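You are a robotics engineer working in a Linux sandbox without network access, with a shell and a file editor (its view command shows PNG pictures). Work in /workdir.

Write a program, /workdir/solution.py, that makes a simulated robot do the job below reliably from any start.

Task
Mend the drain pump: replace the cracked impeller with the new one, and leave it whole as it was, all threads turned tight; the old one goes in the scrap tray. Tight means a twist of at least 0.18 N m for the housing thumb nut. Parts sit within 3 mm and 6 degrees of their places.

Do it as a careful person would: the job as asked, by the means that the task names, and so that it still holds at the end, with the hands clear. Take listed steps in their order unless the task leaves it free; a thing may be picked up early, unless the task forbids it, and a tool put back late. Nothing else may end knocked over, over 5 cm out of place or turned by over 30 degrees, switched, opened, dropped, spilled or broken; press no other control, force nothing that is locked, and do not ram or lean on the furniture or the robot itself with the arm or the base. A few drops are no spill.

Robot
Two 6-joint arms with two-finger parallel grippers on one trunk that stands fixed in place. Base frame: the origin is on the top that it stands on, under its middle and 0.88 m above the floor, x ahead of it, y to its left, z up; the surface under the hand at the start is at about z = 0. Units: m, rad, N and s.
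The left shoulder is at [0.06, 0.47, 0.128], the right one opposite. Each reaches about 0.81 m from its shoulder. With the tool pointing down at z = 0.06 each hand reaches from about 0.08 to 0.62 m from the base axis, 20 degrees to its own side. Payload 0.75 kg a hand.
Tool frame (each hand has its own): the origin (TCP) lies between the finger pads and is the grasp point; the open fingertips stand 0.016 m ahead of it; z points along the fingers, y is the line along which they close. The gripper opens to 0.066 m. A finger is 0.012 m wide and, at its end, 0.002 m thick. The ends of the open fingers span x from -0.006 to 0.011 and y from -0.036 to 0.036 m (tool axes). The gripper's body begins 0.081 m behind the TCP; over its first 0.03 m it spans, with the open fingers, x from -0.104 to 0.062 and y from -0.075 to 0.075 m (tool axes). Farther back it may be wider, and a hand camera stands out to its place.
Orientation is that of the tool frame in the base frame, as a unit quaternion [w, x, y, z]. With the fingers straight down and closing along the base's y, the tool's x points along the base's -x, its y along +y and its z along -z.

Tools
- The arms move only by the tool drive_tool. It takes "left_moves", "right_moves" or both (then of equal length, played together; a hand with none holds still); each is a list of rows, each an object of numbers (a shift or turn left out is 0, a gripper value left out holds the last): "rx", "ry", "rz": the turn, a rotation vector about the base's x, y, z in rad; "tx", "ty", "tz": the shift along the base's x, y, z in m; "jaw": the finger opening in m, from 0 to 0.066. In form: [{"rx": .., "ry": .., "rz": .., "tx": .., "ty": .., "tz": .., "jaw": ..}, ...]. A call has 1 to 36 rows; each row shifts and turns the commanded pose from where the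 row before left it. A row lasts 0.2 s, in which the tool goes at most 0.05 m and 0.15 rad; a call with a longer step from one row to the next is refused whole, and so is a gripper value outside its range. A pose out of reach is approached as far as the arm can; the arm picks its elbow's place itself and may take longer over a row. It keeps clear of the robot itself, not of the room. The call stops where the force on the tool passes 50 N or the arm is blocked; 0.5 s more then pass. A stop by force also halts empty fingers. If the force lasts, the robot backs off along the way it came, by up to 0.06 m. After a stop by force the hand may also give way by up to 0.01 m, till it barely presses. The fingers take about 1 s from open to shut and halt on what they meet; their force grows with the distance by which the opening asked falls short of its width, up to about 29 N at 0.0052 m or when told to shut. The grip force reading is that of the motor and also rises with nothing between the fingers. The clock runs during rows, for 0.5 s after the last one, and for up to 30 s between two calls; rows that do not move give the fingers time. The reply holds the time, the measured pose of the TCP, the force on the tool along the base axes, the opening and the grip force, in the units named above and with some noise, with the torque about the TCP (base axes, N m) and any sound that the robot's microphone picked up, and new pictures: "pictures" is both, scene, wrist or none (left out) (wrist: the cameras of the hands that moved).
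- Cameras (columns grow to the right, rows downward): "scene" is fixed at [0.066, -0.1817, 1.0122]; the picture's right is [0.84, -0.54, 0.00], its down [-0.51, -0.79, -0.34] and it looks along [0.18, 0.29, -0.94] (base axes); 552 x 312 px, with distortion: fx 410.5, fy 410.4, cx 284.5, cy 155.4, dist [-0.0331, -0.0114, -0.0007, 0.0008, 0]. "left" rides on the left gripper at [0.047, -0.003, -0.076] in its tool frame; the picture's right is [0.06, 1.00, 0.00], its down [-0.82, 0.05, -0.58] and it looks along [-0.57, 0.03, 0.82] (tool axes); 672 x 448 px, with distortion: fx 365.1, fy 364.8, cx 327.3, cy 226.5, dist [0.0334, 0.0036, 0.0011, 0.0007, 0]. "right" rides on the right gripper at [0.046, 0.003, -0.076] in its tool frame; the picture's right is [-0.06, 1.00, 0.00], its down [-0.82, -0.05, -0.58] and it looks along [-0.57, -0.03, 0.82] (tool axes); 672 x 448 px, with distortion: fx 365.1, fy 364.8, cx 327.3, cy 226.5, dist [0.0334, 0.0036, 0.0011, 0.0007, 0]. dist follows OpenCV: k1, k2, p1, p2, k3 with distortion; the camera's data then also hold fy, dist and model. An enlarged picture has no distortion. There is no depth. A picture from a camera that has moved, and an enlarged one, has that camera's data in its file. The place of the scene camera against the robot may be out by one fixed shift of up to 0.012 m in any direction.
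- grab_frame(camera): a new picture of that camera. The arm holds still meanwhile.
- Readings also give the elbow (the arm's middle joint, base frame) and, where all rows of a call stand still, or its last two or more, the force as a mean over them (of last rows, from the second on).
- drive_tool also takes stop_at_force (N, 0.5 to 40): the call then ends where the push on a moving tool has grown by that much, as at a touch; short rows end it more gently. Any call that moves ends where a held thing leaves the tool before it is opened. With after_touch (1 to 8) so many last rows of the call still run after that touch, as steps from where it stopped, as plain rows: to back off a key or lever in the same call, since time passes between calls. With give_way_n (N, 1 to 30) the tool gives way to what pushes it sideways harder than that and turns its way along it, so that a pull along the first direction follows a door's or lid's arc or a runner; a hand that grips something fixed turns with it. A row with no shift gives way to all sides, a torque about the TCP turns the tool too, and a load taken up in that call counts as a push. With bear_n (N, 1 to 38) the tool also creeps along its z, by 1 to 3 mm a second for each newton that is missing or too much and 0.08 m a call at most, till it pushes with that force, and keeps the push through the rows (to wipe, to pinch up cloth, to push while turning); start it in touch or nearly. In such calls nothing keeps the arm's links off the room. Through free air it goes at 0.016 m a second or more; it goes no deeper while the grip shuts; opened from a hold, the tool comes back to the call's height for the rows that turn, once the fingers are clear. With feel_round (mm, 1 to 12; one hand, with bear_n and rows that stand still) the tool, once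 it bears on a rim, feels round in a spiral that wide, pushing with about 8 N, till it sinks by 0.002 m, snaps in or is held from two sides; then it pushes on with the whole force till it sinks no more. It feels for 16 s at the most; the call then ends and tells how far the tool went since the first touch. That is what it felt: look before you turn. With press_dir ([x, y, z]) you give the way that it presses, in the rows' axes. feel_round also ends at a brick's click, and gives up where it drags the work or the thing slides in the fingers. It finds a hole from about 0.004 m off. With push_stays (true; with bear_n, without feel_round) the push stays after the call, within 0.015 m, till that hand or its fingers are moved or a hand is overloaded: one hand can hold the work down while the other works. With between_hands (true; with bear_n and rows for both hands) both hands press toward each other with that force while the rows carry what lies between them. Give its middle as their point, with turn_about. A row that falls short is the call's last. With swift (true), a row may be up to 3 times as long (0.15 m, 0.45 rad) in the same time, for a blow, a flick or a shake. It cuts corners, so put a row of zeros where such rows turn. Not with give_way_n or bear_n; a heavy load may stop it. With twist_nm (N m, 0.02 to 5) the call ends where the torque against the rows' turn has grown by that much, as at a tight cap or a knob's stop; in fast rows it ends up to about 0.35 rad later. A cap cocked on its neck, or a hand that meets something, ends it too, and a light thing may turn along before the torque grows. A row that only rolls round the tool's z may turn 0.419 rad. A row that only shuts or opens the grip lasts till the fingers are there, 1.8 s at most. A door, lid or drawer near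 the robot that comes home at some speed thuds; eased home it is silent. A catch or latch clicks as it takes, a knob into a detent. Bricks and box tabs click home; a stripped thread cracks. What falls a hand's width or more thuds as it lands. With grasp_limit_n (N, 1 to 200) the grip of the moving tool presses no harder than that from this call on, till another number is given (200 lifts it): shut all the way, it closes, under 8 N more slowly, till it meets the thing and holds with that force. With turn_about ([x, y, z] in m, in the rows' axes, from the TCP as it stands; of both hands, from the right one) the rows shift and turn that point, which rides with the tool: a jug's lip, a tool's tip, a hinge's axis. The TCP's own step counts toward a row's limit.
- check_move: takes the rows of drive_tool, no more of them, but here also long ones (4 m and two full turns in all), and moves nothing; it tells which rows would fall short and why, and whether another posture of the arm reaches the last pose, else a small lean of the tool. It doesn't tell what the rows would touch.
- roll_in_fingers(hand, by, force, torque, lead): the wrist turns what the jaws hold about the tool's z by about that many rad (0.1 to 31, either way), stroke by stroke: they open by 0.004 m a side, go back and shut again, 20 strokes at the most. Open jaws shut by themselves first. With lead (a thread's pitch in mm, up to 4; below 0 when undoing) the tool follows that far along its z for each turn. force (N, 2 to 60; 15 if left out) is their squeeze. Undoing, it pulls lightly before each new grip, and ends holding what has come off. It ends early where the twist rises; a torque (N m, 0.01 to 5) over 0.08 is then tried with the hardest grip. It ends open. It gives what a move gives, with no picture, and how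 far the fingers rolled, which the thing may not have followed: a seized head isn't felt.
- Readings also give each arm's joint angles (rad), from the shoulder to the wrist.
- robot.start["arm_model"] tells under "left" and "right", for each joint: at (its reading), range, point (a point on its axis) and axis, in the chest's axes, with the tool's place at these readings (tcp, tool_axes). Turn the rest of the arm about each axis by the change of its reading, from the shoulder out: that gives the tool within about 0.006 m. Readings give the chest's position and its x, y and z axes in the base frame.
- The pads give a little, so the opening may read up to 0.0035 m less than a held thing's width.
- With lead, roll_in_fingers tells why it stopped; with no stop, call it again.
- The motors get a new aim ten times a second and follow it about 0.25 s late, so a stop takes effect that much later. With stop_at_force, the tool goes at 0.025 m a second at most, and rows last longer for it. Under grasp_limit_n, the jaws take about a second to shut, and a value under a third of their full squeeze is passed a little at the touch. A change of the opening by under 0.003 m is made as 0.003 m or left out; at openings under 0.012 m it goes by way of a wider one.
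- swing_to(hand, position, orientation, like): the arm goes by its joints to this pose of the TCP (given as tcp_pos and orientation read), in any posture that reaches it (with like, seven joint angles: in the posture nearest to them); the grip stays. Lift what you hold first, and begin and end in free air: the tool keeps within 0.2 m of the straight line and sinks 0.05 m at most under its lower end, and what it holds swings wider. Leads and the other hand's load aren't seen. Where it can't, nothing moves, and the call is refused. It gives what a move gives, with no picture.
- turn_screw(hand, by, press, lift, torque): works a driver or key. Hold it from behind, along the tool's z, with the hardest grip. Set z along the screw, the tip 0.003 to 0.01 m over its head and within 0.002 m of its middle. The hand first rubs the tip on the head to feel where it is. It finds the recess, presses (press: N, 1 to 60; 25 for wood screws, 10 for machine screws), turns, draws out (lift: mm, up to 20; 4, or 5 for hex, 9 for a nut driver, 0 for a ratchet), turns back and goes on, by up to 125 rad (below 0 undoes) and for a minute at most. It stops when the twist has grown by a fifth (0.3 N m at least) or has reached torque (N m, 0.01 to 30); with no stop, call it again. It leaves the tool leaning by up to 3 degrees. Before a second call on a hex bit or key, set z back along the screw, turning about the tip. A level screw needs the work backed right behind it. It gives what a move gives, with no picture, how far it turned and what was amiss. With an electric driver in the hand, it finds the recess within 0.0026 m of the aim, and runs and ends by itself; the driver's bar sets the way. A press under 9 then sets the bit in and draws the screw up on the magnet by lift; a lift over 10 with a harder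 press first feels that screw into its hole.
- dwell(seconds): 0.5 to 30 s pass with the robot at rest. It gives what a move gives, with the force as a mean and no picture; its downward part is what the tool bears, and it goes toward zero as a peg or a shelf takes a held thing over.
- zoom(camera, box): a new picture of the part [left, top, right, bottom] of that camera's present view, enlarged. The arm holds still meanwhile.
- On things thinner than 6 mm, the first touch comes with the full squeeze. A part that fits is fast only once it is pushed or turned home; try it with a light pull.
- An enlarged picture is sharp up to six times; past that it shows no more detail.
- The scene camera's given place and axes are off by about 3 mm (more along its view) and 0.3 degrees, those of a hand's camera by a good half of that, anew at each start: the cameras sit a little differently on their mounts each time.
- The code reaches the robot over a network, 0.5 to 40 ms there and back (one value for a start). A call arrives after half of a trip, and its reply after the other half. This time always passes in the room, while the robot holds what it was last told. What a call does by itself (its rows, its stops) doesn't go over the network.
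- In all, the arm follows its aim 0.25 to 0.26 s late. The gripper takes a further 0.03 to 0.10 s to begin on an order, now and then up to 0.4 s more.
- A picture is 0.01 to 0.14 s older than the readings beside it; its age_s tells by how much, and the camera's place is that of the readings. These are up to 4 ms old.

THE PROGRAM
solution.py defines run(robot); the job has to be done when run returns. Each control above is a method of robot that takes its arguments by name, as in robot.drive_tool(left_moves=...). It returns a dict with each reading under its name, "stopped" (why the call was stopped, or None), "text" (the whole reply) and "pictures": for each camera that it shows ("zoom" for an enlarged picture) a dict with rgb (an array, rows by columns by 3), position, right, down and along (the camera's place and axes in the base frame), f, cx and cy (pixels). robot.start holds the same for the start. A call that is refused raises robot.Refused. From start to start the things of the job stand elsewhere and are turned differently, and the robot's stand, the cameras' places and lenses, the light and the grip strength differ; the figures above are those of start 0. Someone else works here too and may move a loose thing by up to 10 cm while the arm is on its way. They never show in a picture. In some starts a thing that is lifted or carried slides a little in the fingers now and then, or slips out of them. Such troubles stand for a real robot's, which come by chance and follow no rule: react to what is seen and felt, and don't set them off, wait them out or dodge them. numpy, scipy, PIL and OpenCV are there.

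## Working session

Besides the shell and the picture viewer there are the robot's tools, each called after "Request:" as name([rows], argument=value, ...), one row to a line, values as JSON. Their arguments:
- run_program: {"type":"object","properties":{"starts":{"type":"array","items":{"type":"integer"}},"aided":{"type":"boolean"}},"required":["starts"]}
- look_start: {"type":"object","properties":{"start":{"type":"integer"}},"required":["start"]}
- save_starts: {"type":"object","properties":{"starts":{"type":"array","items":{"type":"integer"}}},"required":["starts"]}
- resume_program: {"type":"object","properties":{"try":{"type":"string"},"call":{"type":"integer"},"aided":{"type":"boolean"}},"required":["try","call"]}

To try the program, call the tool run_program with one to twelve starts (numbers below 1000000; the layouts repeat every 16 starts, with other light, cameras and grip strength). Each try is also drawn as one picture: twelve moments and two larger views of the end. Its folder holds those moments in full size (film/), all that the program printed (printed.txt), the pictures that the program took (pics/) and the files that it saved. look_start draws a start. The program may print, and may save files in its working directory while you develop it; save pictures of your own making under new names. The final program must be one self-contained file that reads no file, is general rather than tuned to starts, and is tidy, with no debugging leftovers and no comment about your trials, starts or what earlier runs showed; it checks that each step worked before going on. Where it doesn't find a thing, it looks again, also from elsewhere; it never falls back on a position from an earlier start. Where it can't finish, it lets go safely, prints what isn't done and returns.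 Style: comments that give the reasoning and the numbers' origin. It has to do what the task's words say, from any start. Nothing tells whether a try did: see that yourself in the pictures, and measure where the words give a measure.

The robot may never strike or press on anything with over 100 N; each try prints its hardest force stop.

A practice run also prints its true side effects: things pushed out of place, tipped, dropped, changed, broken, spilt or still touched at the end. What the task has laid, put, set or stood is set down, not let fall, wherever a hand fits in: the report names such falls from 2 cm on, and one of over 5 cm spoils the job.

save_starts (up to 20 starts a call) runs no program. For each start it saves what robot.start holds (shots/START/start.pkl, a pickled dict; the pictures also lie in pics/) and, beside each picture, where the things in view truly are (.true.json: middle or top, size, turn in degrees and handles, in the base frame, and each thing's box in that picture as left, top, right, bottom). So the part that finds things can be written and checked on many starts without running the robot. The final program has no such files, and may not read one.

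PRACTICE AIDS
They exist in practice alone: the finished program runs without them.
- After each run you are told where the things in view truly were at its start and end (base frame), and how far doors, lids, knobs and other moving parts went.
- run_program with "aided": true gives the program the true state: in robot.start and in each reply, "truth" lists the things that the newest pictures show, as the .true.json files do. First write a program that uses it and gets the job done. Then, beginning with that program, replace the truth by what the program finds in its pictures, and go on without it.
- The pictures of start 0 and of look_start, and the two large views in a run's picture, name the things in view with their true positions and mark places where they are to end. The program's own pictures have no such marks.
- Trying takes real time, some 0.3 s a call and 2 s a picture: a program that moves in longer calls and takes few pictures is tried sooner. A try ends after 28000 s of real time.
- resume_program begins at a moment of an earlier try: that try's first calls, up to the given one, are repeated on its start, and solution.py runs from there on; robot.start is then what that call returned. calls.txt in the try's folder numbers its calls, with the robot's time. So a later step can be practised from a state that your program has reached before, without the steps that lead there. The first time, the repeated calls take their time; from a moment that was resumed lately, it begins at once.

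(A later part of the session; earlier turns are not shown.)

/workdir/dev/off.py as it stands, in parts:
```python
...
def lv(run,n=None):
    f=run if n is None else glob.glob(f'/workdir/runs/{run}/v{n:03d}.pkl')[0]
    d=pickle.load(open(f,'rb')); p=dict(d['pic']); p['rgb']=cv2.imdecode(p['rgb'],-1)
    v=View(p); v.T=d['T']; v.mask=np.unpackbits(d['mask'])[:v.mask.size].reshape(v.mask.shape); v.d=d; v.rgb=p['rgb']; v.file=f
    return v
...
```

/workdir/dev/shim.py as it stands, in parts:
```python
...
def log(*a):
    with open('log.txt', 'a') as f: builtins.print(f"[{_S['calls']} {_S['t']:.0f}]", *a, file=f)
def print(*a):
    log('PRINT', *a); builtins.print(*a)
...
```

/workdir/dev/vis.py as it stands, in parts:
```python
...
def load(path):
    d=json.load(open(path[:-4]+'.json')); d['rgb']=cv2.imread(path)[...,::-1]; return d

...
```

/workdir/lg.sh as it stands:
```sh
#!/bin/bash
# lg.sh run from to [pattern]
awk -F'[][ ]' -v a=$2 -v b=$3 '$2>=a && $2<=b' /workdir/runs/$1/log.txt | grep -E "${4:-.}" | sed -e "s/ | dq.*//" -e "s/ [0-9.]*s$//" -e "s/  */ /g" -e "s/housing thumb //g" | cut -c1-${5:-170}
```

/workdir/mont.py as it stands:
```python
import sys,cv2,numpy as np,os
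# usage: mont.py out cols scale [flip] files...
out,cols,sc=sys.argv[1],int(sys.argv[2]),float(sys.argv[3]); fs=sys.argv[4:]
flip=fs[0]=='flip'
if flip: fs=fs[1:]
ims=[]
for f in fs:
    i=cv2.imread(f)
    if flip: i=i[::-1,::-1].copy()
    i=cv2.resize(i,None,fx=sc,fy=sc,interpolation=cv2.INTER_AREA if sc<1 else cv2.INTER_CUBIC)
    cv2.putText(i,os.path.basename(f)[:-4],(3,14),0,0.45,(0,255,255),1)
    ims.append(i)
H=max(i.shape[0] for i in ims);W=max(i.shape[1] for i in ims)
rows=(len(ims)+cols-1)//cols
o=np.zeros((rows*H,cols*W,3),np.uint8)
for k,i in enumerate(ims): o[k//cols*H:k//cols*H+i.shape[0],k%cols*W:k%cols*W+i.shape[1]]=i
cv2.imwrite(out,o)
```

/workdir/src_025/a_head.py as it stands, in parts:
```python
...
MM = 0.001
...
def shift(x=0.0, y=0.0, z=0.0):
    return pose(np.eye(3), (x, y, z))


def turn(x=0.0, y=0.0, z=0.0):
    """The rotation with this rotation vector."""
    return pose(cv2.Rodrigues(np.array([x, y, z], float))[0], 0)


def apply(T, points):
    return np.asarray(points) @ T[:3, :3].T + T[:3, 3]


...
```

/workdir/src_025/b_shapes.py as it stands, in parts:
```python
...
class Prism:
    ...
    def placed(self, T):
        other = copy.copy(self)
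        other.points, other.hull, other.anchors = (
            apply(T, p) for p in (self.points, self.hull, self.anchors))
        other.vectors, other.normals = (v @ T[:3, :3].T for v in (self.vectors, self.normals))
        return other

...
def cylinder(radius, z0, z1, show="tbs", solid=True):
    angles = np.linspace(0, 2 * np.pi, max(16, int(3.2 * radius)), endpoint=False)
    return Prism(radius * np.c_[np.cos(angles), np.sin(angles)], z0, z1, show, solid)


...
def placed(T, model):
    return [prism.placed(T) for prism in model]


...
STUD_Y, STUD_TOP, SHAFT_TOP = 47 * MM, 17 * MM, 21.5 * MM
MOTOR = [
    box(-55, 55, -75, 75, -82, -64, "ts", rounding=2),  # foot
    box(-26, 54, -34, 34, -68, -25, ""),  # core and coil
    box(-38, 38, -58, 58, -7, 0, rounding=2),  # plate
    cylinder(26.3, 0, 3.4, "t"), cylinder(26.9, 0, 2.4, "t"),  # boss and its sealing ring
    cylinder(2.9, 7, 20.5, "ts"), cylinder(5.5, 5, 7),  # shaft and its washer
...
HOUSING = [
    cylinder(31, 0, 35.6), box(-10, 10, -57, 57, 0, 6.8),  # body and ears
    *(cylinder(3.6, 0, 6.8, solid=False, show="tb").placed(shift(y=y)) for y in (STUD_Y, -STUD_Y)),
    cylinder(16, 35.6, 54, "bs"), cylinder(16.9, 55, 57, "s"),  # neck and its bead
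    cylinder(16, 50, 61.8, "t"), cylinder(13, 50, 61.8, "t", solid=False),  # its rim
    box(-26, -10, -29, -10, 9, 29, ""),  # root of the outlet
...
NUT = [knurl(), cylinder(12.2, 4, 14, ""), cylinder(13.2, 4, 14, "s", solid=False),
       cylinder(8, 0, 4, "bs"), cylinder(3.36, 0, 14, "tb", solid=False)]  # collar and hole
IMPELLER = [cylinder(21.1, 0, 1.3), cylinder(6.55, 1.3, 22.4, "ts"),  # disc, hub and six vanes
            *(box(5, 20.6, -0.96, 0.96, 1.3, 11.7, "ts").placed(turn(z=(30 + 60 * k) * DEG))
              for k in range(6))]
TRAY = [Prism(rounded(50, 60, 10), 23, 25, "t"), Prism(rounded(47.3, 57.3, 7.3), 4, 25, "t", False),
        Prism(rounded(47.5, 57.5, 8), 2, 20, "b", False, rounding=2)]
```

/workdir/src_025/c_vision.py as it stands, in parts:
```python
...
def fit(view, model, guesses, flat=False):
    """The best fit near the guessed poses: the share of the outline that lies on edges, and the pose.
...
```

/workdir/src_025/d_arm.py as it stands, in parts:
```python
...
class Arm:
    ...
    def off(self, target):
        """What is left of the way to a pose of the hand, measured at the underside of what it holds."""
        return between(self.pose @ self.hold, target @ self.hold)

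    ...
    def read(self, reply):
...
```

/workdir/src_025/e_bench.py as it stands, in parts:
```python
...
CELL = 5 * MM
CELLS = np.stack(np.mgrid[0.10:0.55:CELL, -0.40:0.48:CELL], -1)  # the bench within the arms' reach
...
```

```bash
cd /workdir && cat dev/t_all.py; for s in 10 16 17 19 20 21 22 27 28 29 30 31; do echo == $s; ./lg.sh 025_start$s 0 22 "fit" 120 | head -8; done
```

```text
STATE=None; FROM=0
_Repair = Repair
_steps = Repair.steps
Repair.steps = lambda s: _steps(s)[FROM:]
def _before(s, step, part):
    checkpoint(s, f'{[(a, b) for a, b, _ in _steps(s)].index((step, part))} {step.__name__} {part.name}')
_wrap(Repair, 'attempt', before=_before)
_wrap(Repair, 'find', after=lambda s, r, pre, part, *a, **k: log('## found', part.name, showT(part.pose), truth(part.name[-7:])))
_run = run
def run(robot):
    global Repair
    job = begin(robot, _Repair, STATE)
    #PATCH
    Repair = lambda r: job
    try: _run(robot)
    except Exception: print(traceback.format_exc())
== 10
[4 6] fit v004 pump 0.73 [210.1 47.1 86.5] yaw 2.9 tilt 4.3 
[6 17] fit v005 pump 0.74 [215.2 48. 89.4] yaw 3.6 tilt 4.7 
[8 19] fit v006 pump 0.74 [212.3 48.4 85.6] yaw 3.1 tilt 4.8 
[10 24] fit v007 pump 0.76 [222.4 45.4 88.9] yaw 4.1 tilt 0.3 
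[13 32] fit v008 pump 0.88 [248. 48.1 86.2] yaw 1.7 tilt 5.0 
[16 36] fit v010 tray 0.88 [ 243.1 -106.5 13.2] yaw 1.2 tilt 1.9 
[18 39] fit v011 tray 0.84 [ 242.6 -105.7 13.4] yaw 2.2 tilt 0.4 
[22 45] fit v013 imp 0.23 [555.6 30.5 -16.7] yaw 49.4 tilt 23.2 
== 16
[4 6] fit v004 pump 0.81 [237.4 59.3 87.7] yaw 1.5 tilt 2.9 
[6 17] fit v005 pump 0.81 [241.4 57.4 91.4] yaw 2.1 tilt 3.0 
[8 20] fit v006 pump 0.81 [238.9 58.3 89. ] yaw 1.7 tilt 3.3 
[10 24] fit v007 pump 0.86 [247.8 54.1 90.3] yaw 2.8 tilt 0.7 
[13 32] fit v008 pump 0.85 [244.5 57.7 93. ] yaw 0.4 tilt 1.4 
[16 36] fit v010 tray 0.84 [ 261.5 -101.8 13. ] yaw 0.5 tilt 1.6 
[18 39] fit v011 tray 0.95 [ 262.1 -102.3 13.3] yaw 0.1 tilt 0.4 
[22 45] fit v013 imp 0.29 [476.3 33.1 24.5] yaw -11.1 tilt 29.6 
== 17
[4 6] fit v004 pump 0.78 [262.1 68. 85.5] yaw 176.2 tilt 2.8 
[6 16] fit v005 pump 0.74 [259.7 66.7 85.1] yaw 176.1 tilt 2.9 
[8 23] fit v006 pump 0.74 [257.4 68.7 85.8] yaw 176.0 tilt 2.2 
[11 32] fit v007 pump 0.75 [262.8 64.5 84.8] yaw 176.1 tilt 0.8 
[14 40] fit v008 pump 0.72 [258.1 62.7 92.2] yaw 176.2 tilt 1.7 
[18 46] fit v010 tray 0.32 [239.6 162.5 3.8] yaw -1.5 tilt 1.8 
[19 46] fit v011 tray 0.27 [214.8 517. 1.3] yaw -2.1 tilt 2.8 
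[20 46] fit v012 tray 0.24 [548. 335.8 3.3] yaw 6.0 tilt 2.6 
== 19
[4 6] fit v004 pump 0.79 [255.2 67.9 91.3] yaw -175.6 tilt 2.1 
[6 16] fit v005 pump 0.77 [254.1 67.1 88.4] yaw -176.1 tilt 2.1 
[8 22] fit v006 pump 0.78 [256.8 66. 83. ] yaw -175.6 tilt 2.3 
[11 31] fit v007 pump 0.80 [250.4 66.8 89. ] yaw -176.0 tilt 0.4 
[14 40] fit v008 pump 0.77 [252. 68.8 86.8] yaw -175.3 tilt 1.8 
[18 47] fit v010 tray 0.49 [240. 167.8 -14.2] yaw -88.5 tilt 14.3 
[19 47] fit v011 tray 0.56 [263.4 92.9 -18.7] yaw -87.0 tilt 0.1 
[21 51] fit v012 tray 0.40 [258. 99.9 -24.4] yaw -87.5 tilt 4.5 
== 20
[4 5] fit v004 pump 0.85 [209. 95.6 84.8] yaw -1.0 tilt 3.2 
[6 16] fit v005 pump 0.86 [210.5 91.7 85.9] yaw -0.3 tilt 3.5 
[8 18] fit v006 pump 0.83 [210.3 93.6 84.4] yaw -0.3 tilt 3.5 
[10 23] fit v007 pump 0.92 [208.2 89.3 85. ] yaw -0.5 tilt 0.2 
[13 31] fit v008 pump 0.88 [214.3 91. 91.7] yaw -5.4 tilt 3.6 
[16 35] fit v010 tray 0.87 [227. -71. 6.7] yaw 0.0 tilt 0.6 
[18 38] fit v011 tray 0.93 [228.8 -71. 7.2] yaw -0.7 tilt 0.9 
[22 44] fit v013 imp 0.91 [328.8 99.4 5.2] yaw 10.8 tilt 0.3 
== 21
[4 6] fit v004 pump 0.89 [278.8 5.6 88.9] yaw -1.6 tilt 1.5 
[6 17] fit v005 pump 0.95 [276.7 6.7 86. ] yaw -1.7 tilt 1.4 
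[8 19] fit v006 pump 0.86 [276.4 5.5 87. ] yaw -1.7 tilt 1.3 
[10 24] fit v007 pump 0.89 [278.8 8.1 85.4] yaw -1.8 tilt 0.5 
[13 31] fit v008 pump 0.93 [276.3 8.9 88.5] yaw -3.7 tilt 1.2 
[16 35] fit v010 tray 0.81 [ 284.4 -152. -1.5] yaw -1.7 tilt 1.0 
[18 39] fit v011 tray 0.77 [ 285.5 -151.3 -1.2] yaw -1.9 tilt 0.7 
[22 44] fit v013 imp 0.93 [412.7 138.4 0. ] yaw -14.3 tilt 0.4 
== 22
[4 6] fit v004 pump 0.81 [255.2 34.9 79.3] yaw 1.9 tilt 3.5 
[6 16] fit v005 pump 0.87 [261.1 36.9 84.5] yaw 2.6 tilt 3.9 
[8 18] fit v006 pump 0.84 [260.4 36. 81.8] yaw 2.0 tilt 3.9 
[10 23] fit v007 pump 0.91 [261.8 36.3 84.1] yaw 3.2 tilt 0.2 
[13 30] fit v008 pump 0.86 [283.9 24.2 80.5] yaw 1.2 tilt 3.0 
[16 34] fit v010 tray 0.87 [ 293.2 -119.7 6.7] yaw 2.7 tilt 0.7 
[18 38] fit v011 tray 0.95 [ 290.5 -118.6 6.7] yaw 3.1 tilt 0.7 
[22 44] fit v013 imp 0.92 [419.9 194.1 3.7] yaw -13.2 tilt 0.2 
== 27
[4 6] fit v004 pump 0.81 [248.1 43.5 82.7] yaw 4.2 tilt 1.7 
[6 16] fit v005 pump 0.89 [250.3 46.7 84.2] yaw 4.4 tilt 1.6 
[8 19] fit v006 pump 0.81 [249.7 45.1 82.4] yaw 4.4 tilt 1.6 
[10 23] fit v007 pump 0.92 [252.5 47.4 85.8] yaw 4.9 tilt 0.7 
[13 31] fit v008 pump 0.88 [258.5 50.2 85.3] yaw 4.6 tilt 0.1 
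[16 35] fit v010 tray 0.91 [244. -97. 3.7] yaw 88.1 tilt 0.7 
[18 38] fit v011 tray 0.86 [243.5 -97.2 3.6] yaw 88.1 tilt 2.3 
[22 45] fit v013 imp 0.88 [316.8 195.2 -0.3] yaw 24.4 tilt 0.2 
== 28
[4 6] fit v004 pump 0.85 [273.1 36.3 91.7] yaw -4.1 tilt 2.6 
[6 17] fit v005 pump 0.93 [270.8 38.5 86.6] yaw -4.6 tilt 2.8 
[8 19] fit v006 pump 0.83 [270.7 36.9 88.9] yaw -4.6 tilt 2.4 
[10 24] fit v007 pump 0.92 [273.3 41.2 87.3] yaw -4.6 tilt 0.5 
[13 32] fit v008 pump 0.84 [260.1 35.8 84.1] yaw -3.3 tilt 2.7 
[16 36] fit v010 tray 0.78 [ 267. -121.9 5.6] yaw -4.2 tilt 0.9 
[18 39] fit v011 tray 0.87 [ 266.2 -120.6 5.4] yaw -4.7 tilt 1.3 
[22 45] fit v013 imp 0.84 [442.2 202.6 -11.6] yaw -18.7 tilt 0.4 
== 29
[4 6] fit v004 pump 0.86 [251.7 20. 87.3] yaw -11.1 tilt 2.1 
[6 17] fit v005 pump 0.94 [254.2 27.5 89. ] yaw -11.2 tilt 2.2 
[8 20] fit v006 pump 0.88 [255.9 22.3 88.7] yaw -11.2 tilt 2.2 
[10 24] fit v007 pump 0.93 [241. 41.5 90.4] yaw -11.3 tilt 0.4 
[13 32] fit v008 pump 0.89 [255.8 28.4 90.8] yaw -6.0 tilt 2.8 
[16 36] fit v010 tray 0.87 [ 255.2 -129.5 7.5] yaw -4.0 tilt 0.9 
[18 40] fit v011 tray 0.74 [ 259.5 -132.2 2.2] yaw -3.4 tilt 0.6 
[22 45] fit v013 imp 0.88 [387.7 159.3 4.6] yaw -16.4 tilt 0.2 
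== 30
[4 6] fit v004 pump 0.83 [238.8 16.4 89.1] yaw -4.6 tilt 1.4 
[6 16] fit v005 pump 0.91 [241.4 20.2 88.5] yaw -4.7 tilt 1.4 
[8 18] fit v006 pump 0.83 [241. 18.5 87.5] yaw -4.6 tilt 1.2 
[10 23] fit v007 pump 0.92 [241.8 22.9 91. ] yaw -4.4 tilt 0.8 
[13 30] fit v008 pump 0.79 [249.9 31.5 86.3] yaw -1.3 tilt 2.9 
[16 34] fit v010 tray 0.77 [ 245.2 -137.2 7.4] yaw -3.6 tilt 1.2 
[18 37] fit v011 tray 0.65 [ 247. -136.6 7. ] yaw -3.3 tilt 4.1 
[22 43] fit v013 imp 0.39 [447.8 47. 67.6] yaw 48.5 tilt 35.7 
== 31
[4 6] fit v004 pump 0.82 [264.1 134.4 87.7] yaw -0.3 tilt 2.2 
[6 16] fit v005 pump 0.92 [257. 137.5 83.6] yaw -0.7 tilt 2.3 
[8 18] fit v006 pump 0.84 [259.8 134.2 85.1] yaw -0.8 tilt 1.9 
[10 23] fit v007 pump 0.93 [250.3 143. 84.5] yaw -0.5 tilt 0.3 
[13 31] fit v008 pump 0.89 [244.6 124.9 84.7] yaw 4.0 tilt 2.2 
[16 35] fit v010 tray 0.73 [276.5 -22.2 1.4] yaw 2.6 tilt 1.2 
[18 39] fit v011 tray 0.87 [276. -22.2 2.9] yaw 2.3 tilt 1.6 
[22 45] fit v013 imp 0.84 [368.4 210.7 -1.3] yaw 18.7 tilt 0.1 
```

```bash
cd /workdir && python3 mont.py /tmp/m.png 2 1.0 runs/025_start17/v004.jpg runs/025_start17/v005.jpg runs/025_start21/v004.jpg runs/025_start21/v005.jpg; nproc; free -g
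```

```text
2
               total        used        free      shared  buff/cache   available
Mem:               3           0           2           0           0           3
Swap:              0           0           0
```

View /tmp/m.png

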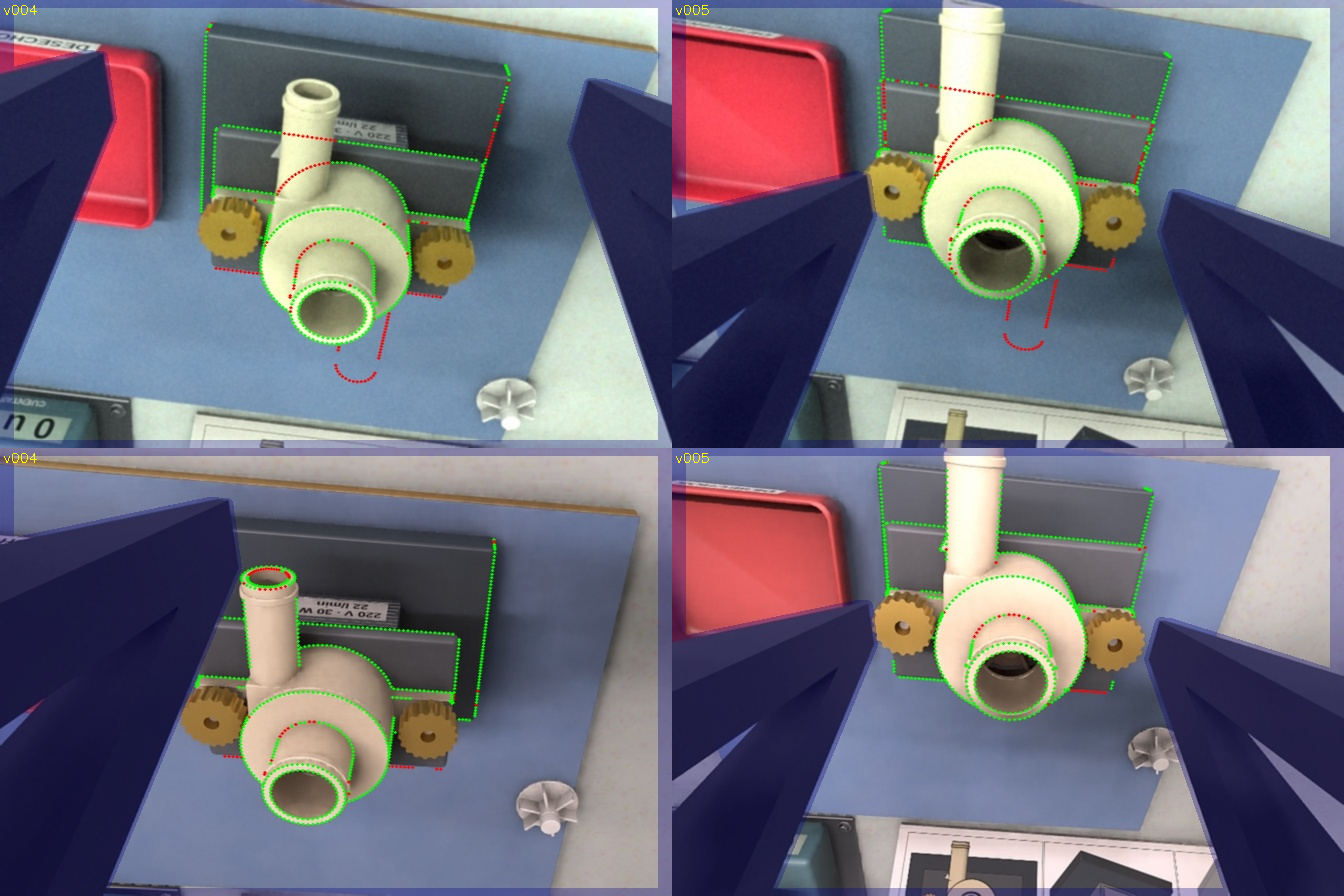

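```bash
cd /workdir && cat > /tmp/flip.py <<'E'
exec(open('/workdir/dev/off.py').read())
model=MOTOR+HOUSING+[cylinder(13.75,0,21,"").placed(shift(0,s*STUD_Y,7*MM)) for s in (1,-1)]
for s in (10,16,17,19,20,21,22,27,28,29,30,31):
    out=[]
    for n in (4,5):
        v=lv(f'025_start{s}',n); T=v.d['fitT']
        if T[0,0]<0: T=T@turn(z=np.pi)
        out.append([round(fit(v,model,[U])[0],2) for U in (T,T@turn(z=np.pi))])
    print(s,out)
print('housing')
for f in sorted(glob.glob('/workdir/runs/025_*/log.txt')):
    run=f.split('/')[-2]; L=open(f).read().splitlines()
    for i,l in enumerate(L):
        if '## found housing' in l:
            n=int(re.findall(r'fit v(\d+)',' '.join(L[i-3:i]))[-1]); v=lv(run,n); T=v.d['fitT']
            print(run,n,l[:200],[round(fit(v,HOUSING,[U])[0],2) for U in (T,T@turn(z=np.pi))])
E
python3 /tmp/flip.py
```

```text
10 [[np.float64(0.74), np.float64(0.69)], [np.float64(0.75), np.float64(0.67)]]
16 [[np.float64(0.81), np.float64(0.76)], [np.float64(0.81), np.float64(0.75)]]
17 [[np.float64(0.83), np.float64(0.78)], [np.float64(0.85), np.float64(0.74)]]
19 [[np.float64(0.86), np.float64(0.78)], [np.float64(0.88), np.float64(0.77)]]
20 [[np.float64(0.86), np.float64(0.79)], [np.float64(0.86), np.float64(0.77)]]
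21 [[np.float64(0.89), np.float64(0.77)], [np.float64(0.95), np.float64(0.82)]]
22 [[np.float64(0.8), np.float64(0.73)], [np.float64(0.83), np.float64(0.78)]]
27 [[np.float64(0.81), np.float64(0.75)], [np.float64(0.89), np.float64(0.78)]]
28 [[np.float64(0.85), np.float64(0.79)], [np.float64(0.93), np.float64(0.81)]]
29 [[np.float64(0.85), np.float64(0.77)], [np.float64(0.94), np.float64(0.83)]]
30 [[np.float64(0.83), np.float64(0.77)], [np.float64(0.91), np.float64(0.81)]]
31 [[np.float64(0.82), np.float64(0.79)], [np.float64(0.92), np.float64(0.8)]]
housing
025_start10 203 [546 938] ## found housing [ 299.5 -307.6   -3.1] yaw -2.0 tilt 0.4 [('pump housing', [0.283, -0.299, 0.028], -94.0, 0), ('housing thumb nut', [0.309, 0.332, 0.004], -46.0, 0), ('housing thumb nut', [ [np.float64(0.95), np.float64(0.8)]
025_start17 197 [497 839] ## found housing [449.  312.6  -6.2] yaw 3.4 tilt 0.4 [('pump housing', [0.431, 0.312, 0.026], -87.0, 0), ('housing thumb nut', [0.265, 0.343, 0.002], -137.0, 0), ('housing thumb nut', [0.17 [np.float64(0.92), np.float64(0.82)]
025_start20 205 [588 937] ## found housing [ 208.7 -253.7   -2.1] yaw -177.6 tilt 2.6 [('pump housing', [0.184, -0.259, 0.024], -84.0, 0), ('housing thumb nut', [0.282, 0.326, 0.0], -104.0, 0), ('housing thumb nut',  [np.float64(0.82), np.float64(0.9)]
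025_start28 152 [410 747] ## found housing [519.  412.5  -6. ] yaw 1.1 tilt 0.4 [('pump housing', [0.498, 0.412, 0.024], -89.0, 0), ('housing thumb nut', [0.346, 0.278, 0.0], -34.0, 0), ('housing thumb nut', [0.259,  [np.float64(0.9), np.float64(0.82)]
```

```bash
cd /workdir && for s in 10 20; do echo == $s; ./lg.sh 025_start$s 0 2000 "PRINT|CHECK|plan|found|heard|STOPP" 210; done
```

```text
== 10
[0 0] ## CHECKPOINT 0 survey pump
[6 17] ## found pump [215.2 48. 89.4] yaw 3.6 tilt 4.7 [('pump housing', [0.211, 0.053, 0.122], -88.0, 0), ('drain pump motor', [0.231, 0.053, 0.061], -88.0, 0)]
[18 39] ## found scrap tray [ 242.6 -105.7 13.4] yaw 2.2 tilt 0.4 [('scrap tray', [0.251, -0.106, 0.022], -88.0, 0)]
[27 50] ## found new impeller [263.1 205.3 7.3] yaw 12.5 tilt 28.9 [('new impeller', [0.272, 0.214, 0.017], -141.0, 29)]
[27 50] ## CHECKPOINT 1 take_off left thumb nut
[95 270] ## plan left thumb nut left [222. 96. 129.] yaw -88 lean 0 | [308. 329. 34.] yaw -28 lean 0 |
[131 315] ## CHECKPOINT 2 take_off right thumb nut
[192 460] ## plan right thumb nut right [224. 8. 127.] yaw 92 lean 0 | [ 363. -243. 34.] yaw 32 lean 0 |
[204 477] ## STOPPED stopped in row 7 (right hand): the held thing left the tool; the commanded pose is now the measured one
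[205 479] PRINT Setback: the right thumb nut slipped out.
[252 592] ## plan right thumb nut right [224. 8. 129.] yaw 92 lean 0 | [ 207. -258. 34.] yaw 52 lean 0 |
[297 645] ## CHECKPOINT 3 take_off housing
[304 655] ## plan housing right [222. 51. 152.] yaw 20 lean 15 | [ 384. -310. 70.] yaw 20 lean 15 |
[344 707] ## CHECKPOINT 4 scrap cracked impeller
[351 717] ## found scrap tray [ 247.1 -109.3 9. ] yaw 3.3 tilt 1.7 [('scrap tray', [0.251, -0.106, 0.022], -88.0, 0)]
[351 717] ## plan cracked impeller right [223. 50. 133.] yaw 92 lean 15 | [ 247. -111. 46.] yaw 63 lean 15 |
[371 738] ## heard: pop
[391 763] ## CHECKPOINT 5 put_on new impeller
[391 763] ## plan new impeller left [265. 219. 37.] yaw -42 lean 29 | [223. 49. 133.] yaw -88 lean 0 |
[468 836] ## heard: snap
[474 841] ## CHECKPOINT 6 put_on housing
[474 841] ## plan housing right [ 389. -310. 56.] yaw 20 lean 15 | [222. 51. 152.] yaw 20 lean 15 |
[508 878] PRINT Setback: the pump is not clearly seen.
[532 916] ## found pump [221.5 52.1 93.1] yaw -179.9 tilt 1.2 [('pump housing', [0.382, -0.308, 0.028], -91.0, 0), ('drain pump motor', [0.23, 0.052, 0.061], -90.0, 0)]
[532 916] ## plan housing right [ 401. -306. 55.] yaw 21 lean 13 | [215. 50. 150.] yaw -162 lean 15 |
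[537 924] PRINT Setback: the housing is not where it was.
[546 938] ## found housing [ 299.5 -307.6 -3.1] yaw -2.0 tilt 0.4 [('pump housing', [0.283, -0.299, 0.028], -94.0, 0), ('nut', [0.309, 0.332, 0.004], -46.0, 0), ('nut', [0.21, -0.256, 0.004], 156.0, 0)]
[546 938] ## plan housing right [ 306. -305. 54.] yaw 16 lean 15 | [215. 50. 150.] yaw -162 lean 15 |
[602 996] ## CHECKPOINT 7 fasten left thumb nut
[602 996] ## plan left thumb nut left [307. 329. 20.] yaw -28 lean 1 | [222. 8. 123.] yaw 90 lean 0 |
[731 1300] PRINT The left thumb nut is down to 0.6 mm and took 0.51 N m.
[731 1300] ## CHECKPOINT 8 fasten right thumb nut
[731 1300] ## plan right thumb nut right [ 217. -259. 20.] yaw -3 lean 31 | [221. 88. 119.] yaw -90 lean 30 |
[939 1474] PRINT Setback: the hand does not get to its place.
[942 1477] ## STOPPED stopped in row 6 (right hand): the force on the tool passed its limit at 50 N (the readings are from after the stop); the commanded pose is now the measured one
[943 1479] PRINT Setback: a stop (stopped in row 6 (right hand): the force on the tool passed its limit at 50 N (the readings are from after the stop); the commanded pose is now the measured one).
[990 1572] PRINT Given up: no hand can carry the right thumb nut from where it is. Not done: fasten the right thumb nut; check the tray for the cracked impeller
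== 20
[0 0] ## CHECKPOINT 0 survey pump
[6 16] ## found pump [210.5 91.7 85.9] yaw -0.3 tilt 3.5 [('pump housing', [0.196, 0.082, 0.118], -90.0, 0), ('drain pump motor', [0.216, 0.081, 0.057], -90.0, 0)]
[18 38] ## found scrap tray [228.8 -71. 7.2] yaw -0.7 tilt 0.9 [('scrap tray', [0.23, -0.079, 0.017], -90.0, 0)]
[24 48] ## found new impeller [327.1 99.7 5.1] yaw 11.2 tilt 0.1 [('new impeller', [0.326, 0.091, 0.016], -139.0, 0)]
[24 48] ## CHECKPOINT 1 take_off left thumb nut
[104 264] ## plan left thumb nut left [217. 133. 124.] yaw -90 lean 0 | [283. 328. 29.] yaw -30 lean 0 |
[146 312] ## CHECKPOINT 2 take_off right thumb nut
[237 522] ## plan right thumb nut right [217. 41. 124.] yaw 90 lean 15 | [ 299. -211. 29.] yaw 50 lean 15 |
[284 577] ## CHECKPOINT 3 take_off housing
[291 587] ## plan housing right [212. 88. 146.] yaw 18 lean 30 | [ 195. -257. 64.] yaw 18 lean 30 |
[328 639] ## CHECKPOINT 4 scrap cracked impeller
[335 648] ## found scrap tray [234.4 -73.8 12.2] yaw -1.8 tilt 3.4 [('scrap tray', [0.23, -0.079, 0.017], -90.0, 0)]
[335 648] ## plan cracked impeller left [217. 91. 128.] yaw -90 lean 15 | [234. -73. 49.] yaw -62 lean 15 |
[353 669] ## heard: pop
[379 700] ## CHECKPOINT 5 put_on new impeller
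[379 700] ## plan new impeller left [330. 100. 37.] yaw 11 lean 0 | [217. 86. 128.] yaw -90 lean 0 |
[427 751] ## heard: snap
[433 755] ## CHECKPOINT 6 put_on housing
[433 755] ## plan housing right [ 192. -256. 51.] yaw 20 lean 29 | [212. 88. 146.] yaw 18 lean 30 |
[464 793] PRINT Setback: the pump is not clearly seen.
[487 829] ## found pump [217.8 90. 88.8] yaw 179.2 tilt 0.3 [('pump housing', [0.183, -0.259, 0.024], -85.0, 0), ('drain pump motor', [0.216, 0.082, 0.057], -90.0, 0)]
[487 829] ## plan housing right [ 211. -249. 49.] yaw 18 lean 31 | [208. 87. 143.] yaw -163 lean 30 |
[564 903] PRINT Setback: the hand does not get to its place.
[576 923] ## plan housing right [ 215. -241. 61.] yaw 20 lean 29 | [208. 87. 143.] yaw -163 lean 30 |
[579 924] PRINT Setback: the housing is not where it was.
[588 937] ## found housing [ 208.7 -253.7 -2.1] yaw -177.6 tilt 2.6 [('pump housing', [0.184, -0.259, 0.024], -84.0, 0), ('nut', [0.282, 0.326, 0.0], -104.0, 0), ('nut', [0.297, -0.214, 0.0], -179.0, 0)]
[588 937] ## plan housing right [ 197. -256. 52.] yaw -158 lean 32 | [208. 87. 143.] yaw -163 lean 30 |
[607 961] PRINT Setback: the housing is not clearly seen in the fingers.
[617 973] ## plan housing right [ 191. -255. 58.] yaw -159 lean 32 | [208. 87. 143.] yaw -163 lean 30 |
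[639 998] PRINT Setback: the pump is not clearly seen.
[663 1043] ## found pump [217.6 89.4 89.6] yaw 178.8 tilt 0.7 [('pump housing', [0.195, -0.253, 0.024], -82.0, 0), ('drain pump motor', [0.216, 0.082, 0.057], -90.0, 0)]
[663 1043] ## plan housing right [ 196. -251. 49.] yaw -155 lean 30 | [207. 86. 143.] yaw -163 lean 30 |
[687 1079] PRINT Setback: the pump is not clearly seen.
[687 1079] PRINT Given up: the pump is not clearly seen. Not done: put on the housing; fasten the left thumb nut; fasten the right thumb nut; check the tray for the cracked impeller
```

```bash
cd /workdir && ls runs/025_start10 | grep -v '^v[0-9]' | head -30; ls runs/025_start10/film | head -20; ls shots; ls shots/10 shots/10/pics
```

```text
calls.txt
film
film.png
log.txt
pics
printed.txt
solution.py
state_0.pkl
state_131.pkl
state_27.pkl
state_297.pkl
state_344.pkl
state_391.pkl
state_474.pkl
state_602.pkl
state_731.pkl
00_0s.png
01_42s.png
02_100s.png
03_165s.png
04_268s.png
05_375s.png
06_537s.png
07_746s.png
08_1023s.png
09_1199s.png
10_1409s.png
11_1580s.png
0
1
10
1003
11
12
13
14
15
16
17
2
20012
26
27
3
32
4
5
6
7
8
9
999999
shots/10:
pics
start.pkl

shots/10/pics:
000_left.json
000_left.png
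000_left.true.json
000_right.json
000_right.png
000_right.true.json
000_scene.json
000_scene.png
000_scene.true.json
```

```bash
cd /workdir && for s in 16 17 19 21 22 27 28 29 30 31; do echo == $s; ./lg.sh 025_start$s 0 2000 "plan" 130 | sed -e 's/## plan//' -e 's/thumb //' ; done
```

```text
== 16
[92 254]  left nut left [246. 101. 130.] yaw -90 lean 0 | [358. 294. 34.] yaw -30 lean 0 |
[217 518]  right nut right [247. 13. 129.] yaw 90 lean 0 | [ 348. -283. 34.] yaw 30 lean 0 |
[260 574]  housing left [249. 58. 152.] yaw 18 lean 0 | [388. 396. 70.] yaw 18 lean 0 |
[303 628]  cracked impeller right [247. 56. 134.] yaw 90 lean 15 | [ 257. -105. 52.] yaw 19 lean 15 |
[366 696]  new impeller left [434. 223. 38.] yaw -37 lean 31 | [247. 54. 133.] yaw -90 lean 0 |
[447 778]  housing left [391. 396. 57.] yaw 18 lean 0 | [249. 58. 152.] yaw 18 lean 0 |
[503 832]  left nut left [360. 292. 22.] yaw -25 lean 0 | [246. 101. 123.] yaw -90 lean 0 |
[517 849]  left nut left [386. 341. 21.] yaw -23 lean 0 | [246. 101. 123.] yaw -90 lean 0 |
[689 1140]  right nut right [ 348. -283. 24.] yaw 40 lean 0 | [247. 13. 123.] yaw 90 lean 0 |
== 17
[129 283]  left nut right [259. 17. 121.] yaw 88 lean 0 | [ 181. -227. 26.] yaw 68 lean 0 |
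[236 537]  right nut left [262. 105. 121.] yaw -92 lean 0 | [268. 343. 26.] yaw -32 lean 0 |
[276 590]  housing left [258. 60. 144.] yaw -164 lean 0 | [392. 309. 62.] yaw -164 lean 0 |
[324 656]  cracked impeller right [260. 54. 123.] yaw -92 lean 15 | [275. -94. 39.] yaw 38 lean 15 |
[375 713]  new impeller left [458. 191. 38.] yaw -38 lean 1 | [261. 64. 125.] yaw 88 lean 0 |
[469 796]  housing left [394. 308. 52.] yaw -172 lean 0 | [258. 60. 144.] yaw -164 lean 0 |
[497 839]  housing left [452. 314. 52.] yaw 21 lean 0 | [258. 60. 144.] yaw -164 lean 0 |
[540 882]  left nut right [ 177. -223. 14.] yaw 64 lean 0 | [259. 17. 115.] yaw 88 lean 0 |
[692 1140]  right nut left [267. 343. 16.] yaw -39 lean 1 | [262. 105. 115.] yaw -92 lean 0 |
== 19
[162 377]  left nut right [253. 22. 122.] yaw 93 lean 0 | [ 262. -228. 27.] yaw 53 lean 0 |
[274 657]  right nut left [247. 110. 123.] yaw -87 lean 0 | [227. 298. 27.] yaw -47 lean 0 |
[316 713]  housing left [247. 65. 145.] yaw -159 lean 0 | [342. 349. 63.] yaw -159 lean 0 |
[360 777]  cracked impeller right [250. 59. 125.] yaw -87 lean 15 | [278. -92. 40.] yaw 4 lean 15 |
[419 840]  new impeller left [280. 186. 37.] yaw -96 lean 0 | [250. 69. 126.] yaw 93 lean 0 |
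[530 945]  housing left [343. 349. 52.] yaw -158 lean 0 | [247. 65. 145.] yaw -159 lean 0 |
[584 1003]  left nut right [ 262. -227. 17.] yaw 53 lean 0 | [253. 22. 116.] yaw 93 lean 0 |
[723 1292]  right nut left [227. 299. 16.] yaw -46 lean 1 | [247. 110. 116.] yaw -87 lean 0 |
== 21
[92 248]  left nut left [276. 52. 121.] yaw -92 lean 0 | [343. 293. 26.] yaw -32 lean 0 |
[200 501]  right nut right [273. -36. 121.] yaw 88 lean 0 | [ 383. -289. 26.] yaw 28 lean 0 |
[239 550]  housing left [277. 8. 144.] yaw 16 lean 0 | [448. 356. 62.] yaw 16 lean 0 |
[288 610]  cracked impeller right [274. 11. 125.] yaw 88 lean 0 | [ 284. -151. 40.] yaw 58 lean 0 |
[331 656]  new impeller left [411. 137. 35.] yaw -35 lean 15 | [274. 9. 125.] yaw -92 lean 15 |
[387 713]  housing left [449. 355. 50.] yaw 16 lean 0 | [277. 8. 144.] yaw 16 lean 0 |
[446 770]  left nut left [345. 293. 14.] yaw -32 lean 0 | [276. 52. 115.] yaw -92 lean 0 |
[1740 1987]  right nut right [ 384. -288. 12.] yaw 29 lean 1 | [273. -36. 115.] yaw 88 lean 0 |
== 22
[98 256]  left nut left [266. 84. 124.] yaw -87 lean 0 | [267. 278. 28.] yaw -47 lean 0 |
[211 515]  right nut right [270. -3. 124.] yaw 93 lean 0 | [ 393. -253. 28.] yaw 33 lean 0 |
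[253 570]  housing left [271. 42. 146.] yaw 21 lean 0 | [313. 386. 64.] yaw 21 lean 0 |
[293 623]  cracked impeller right [268. 39. 128.] yaw 93 lean 15 | [ 289. -120. 42.] yaw 63 lean 15 |
[326 663]  new impeller left [424. 193. 37.] yaw -32 lean 0 | [268. 37. 127.] yaw -87 lean 0 |
[419 749]  housing left [315. 386. 50.] yaw 21 lean 0 | [271. 42. 146.] yaw 21 lean 0 |
[478 805]  left nut left [268. 276. 16.] yaw -47 lean 0 | [266. 84. 117.] yaw -87 lean 0 |
[592 1025]  right nut right [ 396. -252. 16.] yaw 41 lean 0 | [270. -3. 117.] yaw 93 lean 0 |
== 27
[92 276]  left nut left [249. 93. 121.] yaw -85 lean 0 | [252. 263. 25.] yaw -45 lean 0 |
[220 575]  right nut right [256. 5. 121.] yaw 95 lean 0 | [ 382. -233. 25.] yaw 35 lean 0 |
[260 628]  housing left [255. 50. 143.] yaw 23 lean 0 | [353. 346. 61.] yaw 23 lean 0 |
[301 681]  cracked impeller right [252. 48. 124.] yaw 95 lean 15 | [242. -99. 38.] yaw 68 lean 15 |
[349 733]  new impeller left [320. 194. 34.] yaw -55 lean 0 | [253. 46. 124.] yaw -85 lean 0 |
[424 803]  housing left [354. 346. 49.] yaw 23 lean 0 | [255. 50. 143.] yaw 23 lean 0 |
[481 858]  left nut left [252. 262. 13.] yaw -48 lean 0 | [249. 93. 114.] yaw -85 lean 0 |
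[602 1091]  right nut right [ 380. -236. 12.] yaw 32 lean 1 | [256. 5. 114.] yaw 95 lean 0 |
== 28
[92 255]  left nut left [269. 83. 121.] yaw -95 lean 0 | [347. 273. 26.] yaw -35 lean 0 |
[194 502]  right nut right [262. -5. 122.] yaw 85 lean 0 | [ 257. -273. 26.] yaw 45 lean 0 |
[234 554]  housing left [269. 40. 144.] yaw 13 lean 0 | [428. 381. 62.] yaw 13 lean 0 |
[275 606]  cracked impeller right [266. 38. 125.] yaw 85 lean 15 | [ 264. -121. 41.] yaw 56 lean 15 |
[317 652]  new impeller left [444. 201. 22.] yaw -39 lean 0 | [266. 36. 125.] yaw -95 lean 0 |
[396 726]  housing left [430. 381. 52.] yaw 16 lean 0 | [269. 40. 144.] yaw 13 lean 0 |
[410 747]  housing left [522. 413. 52.] yaw 19 lean 0 | [269. 40. 144.] yaw 13 lean 0 |
[467 799]  left nut left [348. 274. 15.] yaw -38 lean 1 | [269. 83. 115.] yaw -95 lean 0 |
[600 1064]  right nut right [ 256. -272. 14.] yaw 46 lean 0 | [262. -5. 115.] yaw 85 lean 0 |
== 29
[94 281]  left nut left [257. 72. 124.] yaw -94 lean 0 | [382. 258. 29.] yaw -34 lean 0 |
[199 567]  right nut right [251. -15. 124.] yaw 86 lean 0 | [ 247. -268. 29.] yaw 46 lean 0 |
[239 621]  housing left [257. 29. 147.] yaw 14 lean 0 | [343. 376. 65.] yaw 14 lean 0 |
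[278 671]  cracked impeller right [254. 31. 128.] yaw 86 lean 0 | [ 258. -130. 43.] yaw 56 lean 0 |
[316 716]  new impeller left [389. 156. 38.] yaw -36 lean 0 | [254. 25. 128.] yaw -94 lean 0 |
[381 783]  housing left [347. 377. 52.] yaw 17 lean 0 | [257. 29. 147.] yaw 14 lean 0 |
[439 841]  left nut left [385. 256. 17.] yaw -41 lean 0 | [257. 72. 118.] yaw -94 lean 0 |
[573 1083]  right nut right [ 249. -267. 18.] yaw 44 lean 1 | [251. -15. 118.] yaw 86 lean 0 |
== 30
[96 283]  left nut left [244. 68. 125.] yaw -93 lean 0 | [348. 298. 29.] yaw -33 lean 0 |
[204 560]  right nut right [239. -20. 125.] yaw 87 lean 0 | [ 237. -268. 29.] yaw 47 lean 0 |
[250 617]  housing left [244. 25. 147.] yaw 15 lean 0 | [423. 386. 65.] yaw 15 lean 0 |
[289 668]  cracked impeller right [241. 27. 128.] yaw 87 lean 0 | [ 248. -134. 44.] yaw 57 lean 0 |
[332 715]  new impeller right [350. -19. 36.] yaw 89 lean 30 | [241. 19. 127.] yaw 87 lean 30 |
[501 857]  housing left [426. 386. 54.] yaw 17 lean 0 | [244. 25. 147.] yaw 15 lean 0 |
[560 916]  left nut left [348. 298. 18.] yaw -30 lean 0 | [244. 68. 118.] yaw -93 lean 0 |
[679 1145]  right nut right [ 238. -269. 19.] yaw 42 lean 1 | [239. -20. 118.] yaw 87 lean 0 |
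== 31
[88 274]  left nut left [254. 179. 119.] yaw -87 lean 0 | [258. 379. 24.] yaw -27 lean 0 |
[191 552]  right nut right [258. 87. 119.] yaw 93 lean 15 | [ 324. -156. 24.] yaw 53 lean 15 |
[239 611]  housing left [259. 137. 142.] yaw 21 lean 0 | [368. 391. 60.] yaw 21 lean 0 |
[279 662]  cracked impeller left [256. 132. 123.] yaw -87 lean 0 | [279. -26. 37.] yaw -57 lean 0 |
[314 706]  new impeller left [366. 206. 33.] yaw -82 lean 0 | [256. 132. 123.] yaw -87 lean 0 |
[377 764]  housing left [368. 392. 49.] yaw 21 lean 0 | [259. 137. 142.] yaw 21 lean 0 |
[421 812]  left nut left [258. 379. 14.] yaw -28 lean 0 | [254. 179. 113.] yaw -87 lean 0 |
[541 1040]  right nut right [ 324. -155. 11.] yaw 47 lean 14 | [258. 87. 113.] yaw 93 lean 15 |
```

```bash
cd /workdir && cat > /tmp/bare.py <<'E'
exec(open('/workdir/dev/off.py').read())
ims=[]
for s in (10,16,17,19,20,21,22,27,28,29,30,31):
    L=open(f'/workdir/runs/025_start{s}/log.txt').read()
    n=re.findall(r'\[(\d+) \d+\] ## CHECKPOINT 4 ',L)[0]
    st=pickle.load(open(f'/workdir/runs/025_start{s}/state_{n}.pkl','rb'))
    b=st['job']['bare']; im=cv2.resize(b.astype(np.uint8)*200,None,fx=3,fy=3,interpolation=0); im=np.dstack([im]*3)
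    for name,p in st['parts'].items():
        model=NUT if 'nut' in name else IMPELLER if 'imp' in name else dict(housing=HOUSING,pump=MOTOR)[name] if name in('housing','pump') else TRAY
        for pr in model:
            c=(apply(p['pose'],pr.hull)[:,:2]-CELLS[0,0])/CELL*3+1.5
            cv2.polylines(im,[cv2.convexHull(c[:,::-1].astype(np.int32))],True,(0,0,255))
    im=im[::-1,::-1].copy(); cv2.putText(im,str(s),(3,14),0,0.5,(0,255,255)); ims.append(np.pad(im,((2,2),(2,2),(0,0)),constant_values=255))
cv2.imwrite('/tmp/m.png',np.vstack([np.hstack(ims[i:i+3]) for i in range(0,12,3)]))
E
python3 /tmp/bare.py; python3 mont.py /tmp/m2.png 2 1.3 runs/025_start10/film/07*.png runs/025_start20/film/08*.png shots/10/pics/000_scene.png shots/4/pics/000_scene.png
```

```text
(no output)
```

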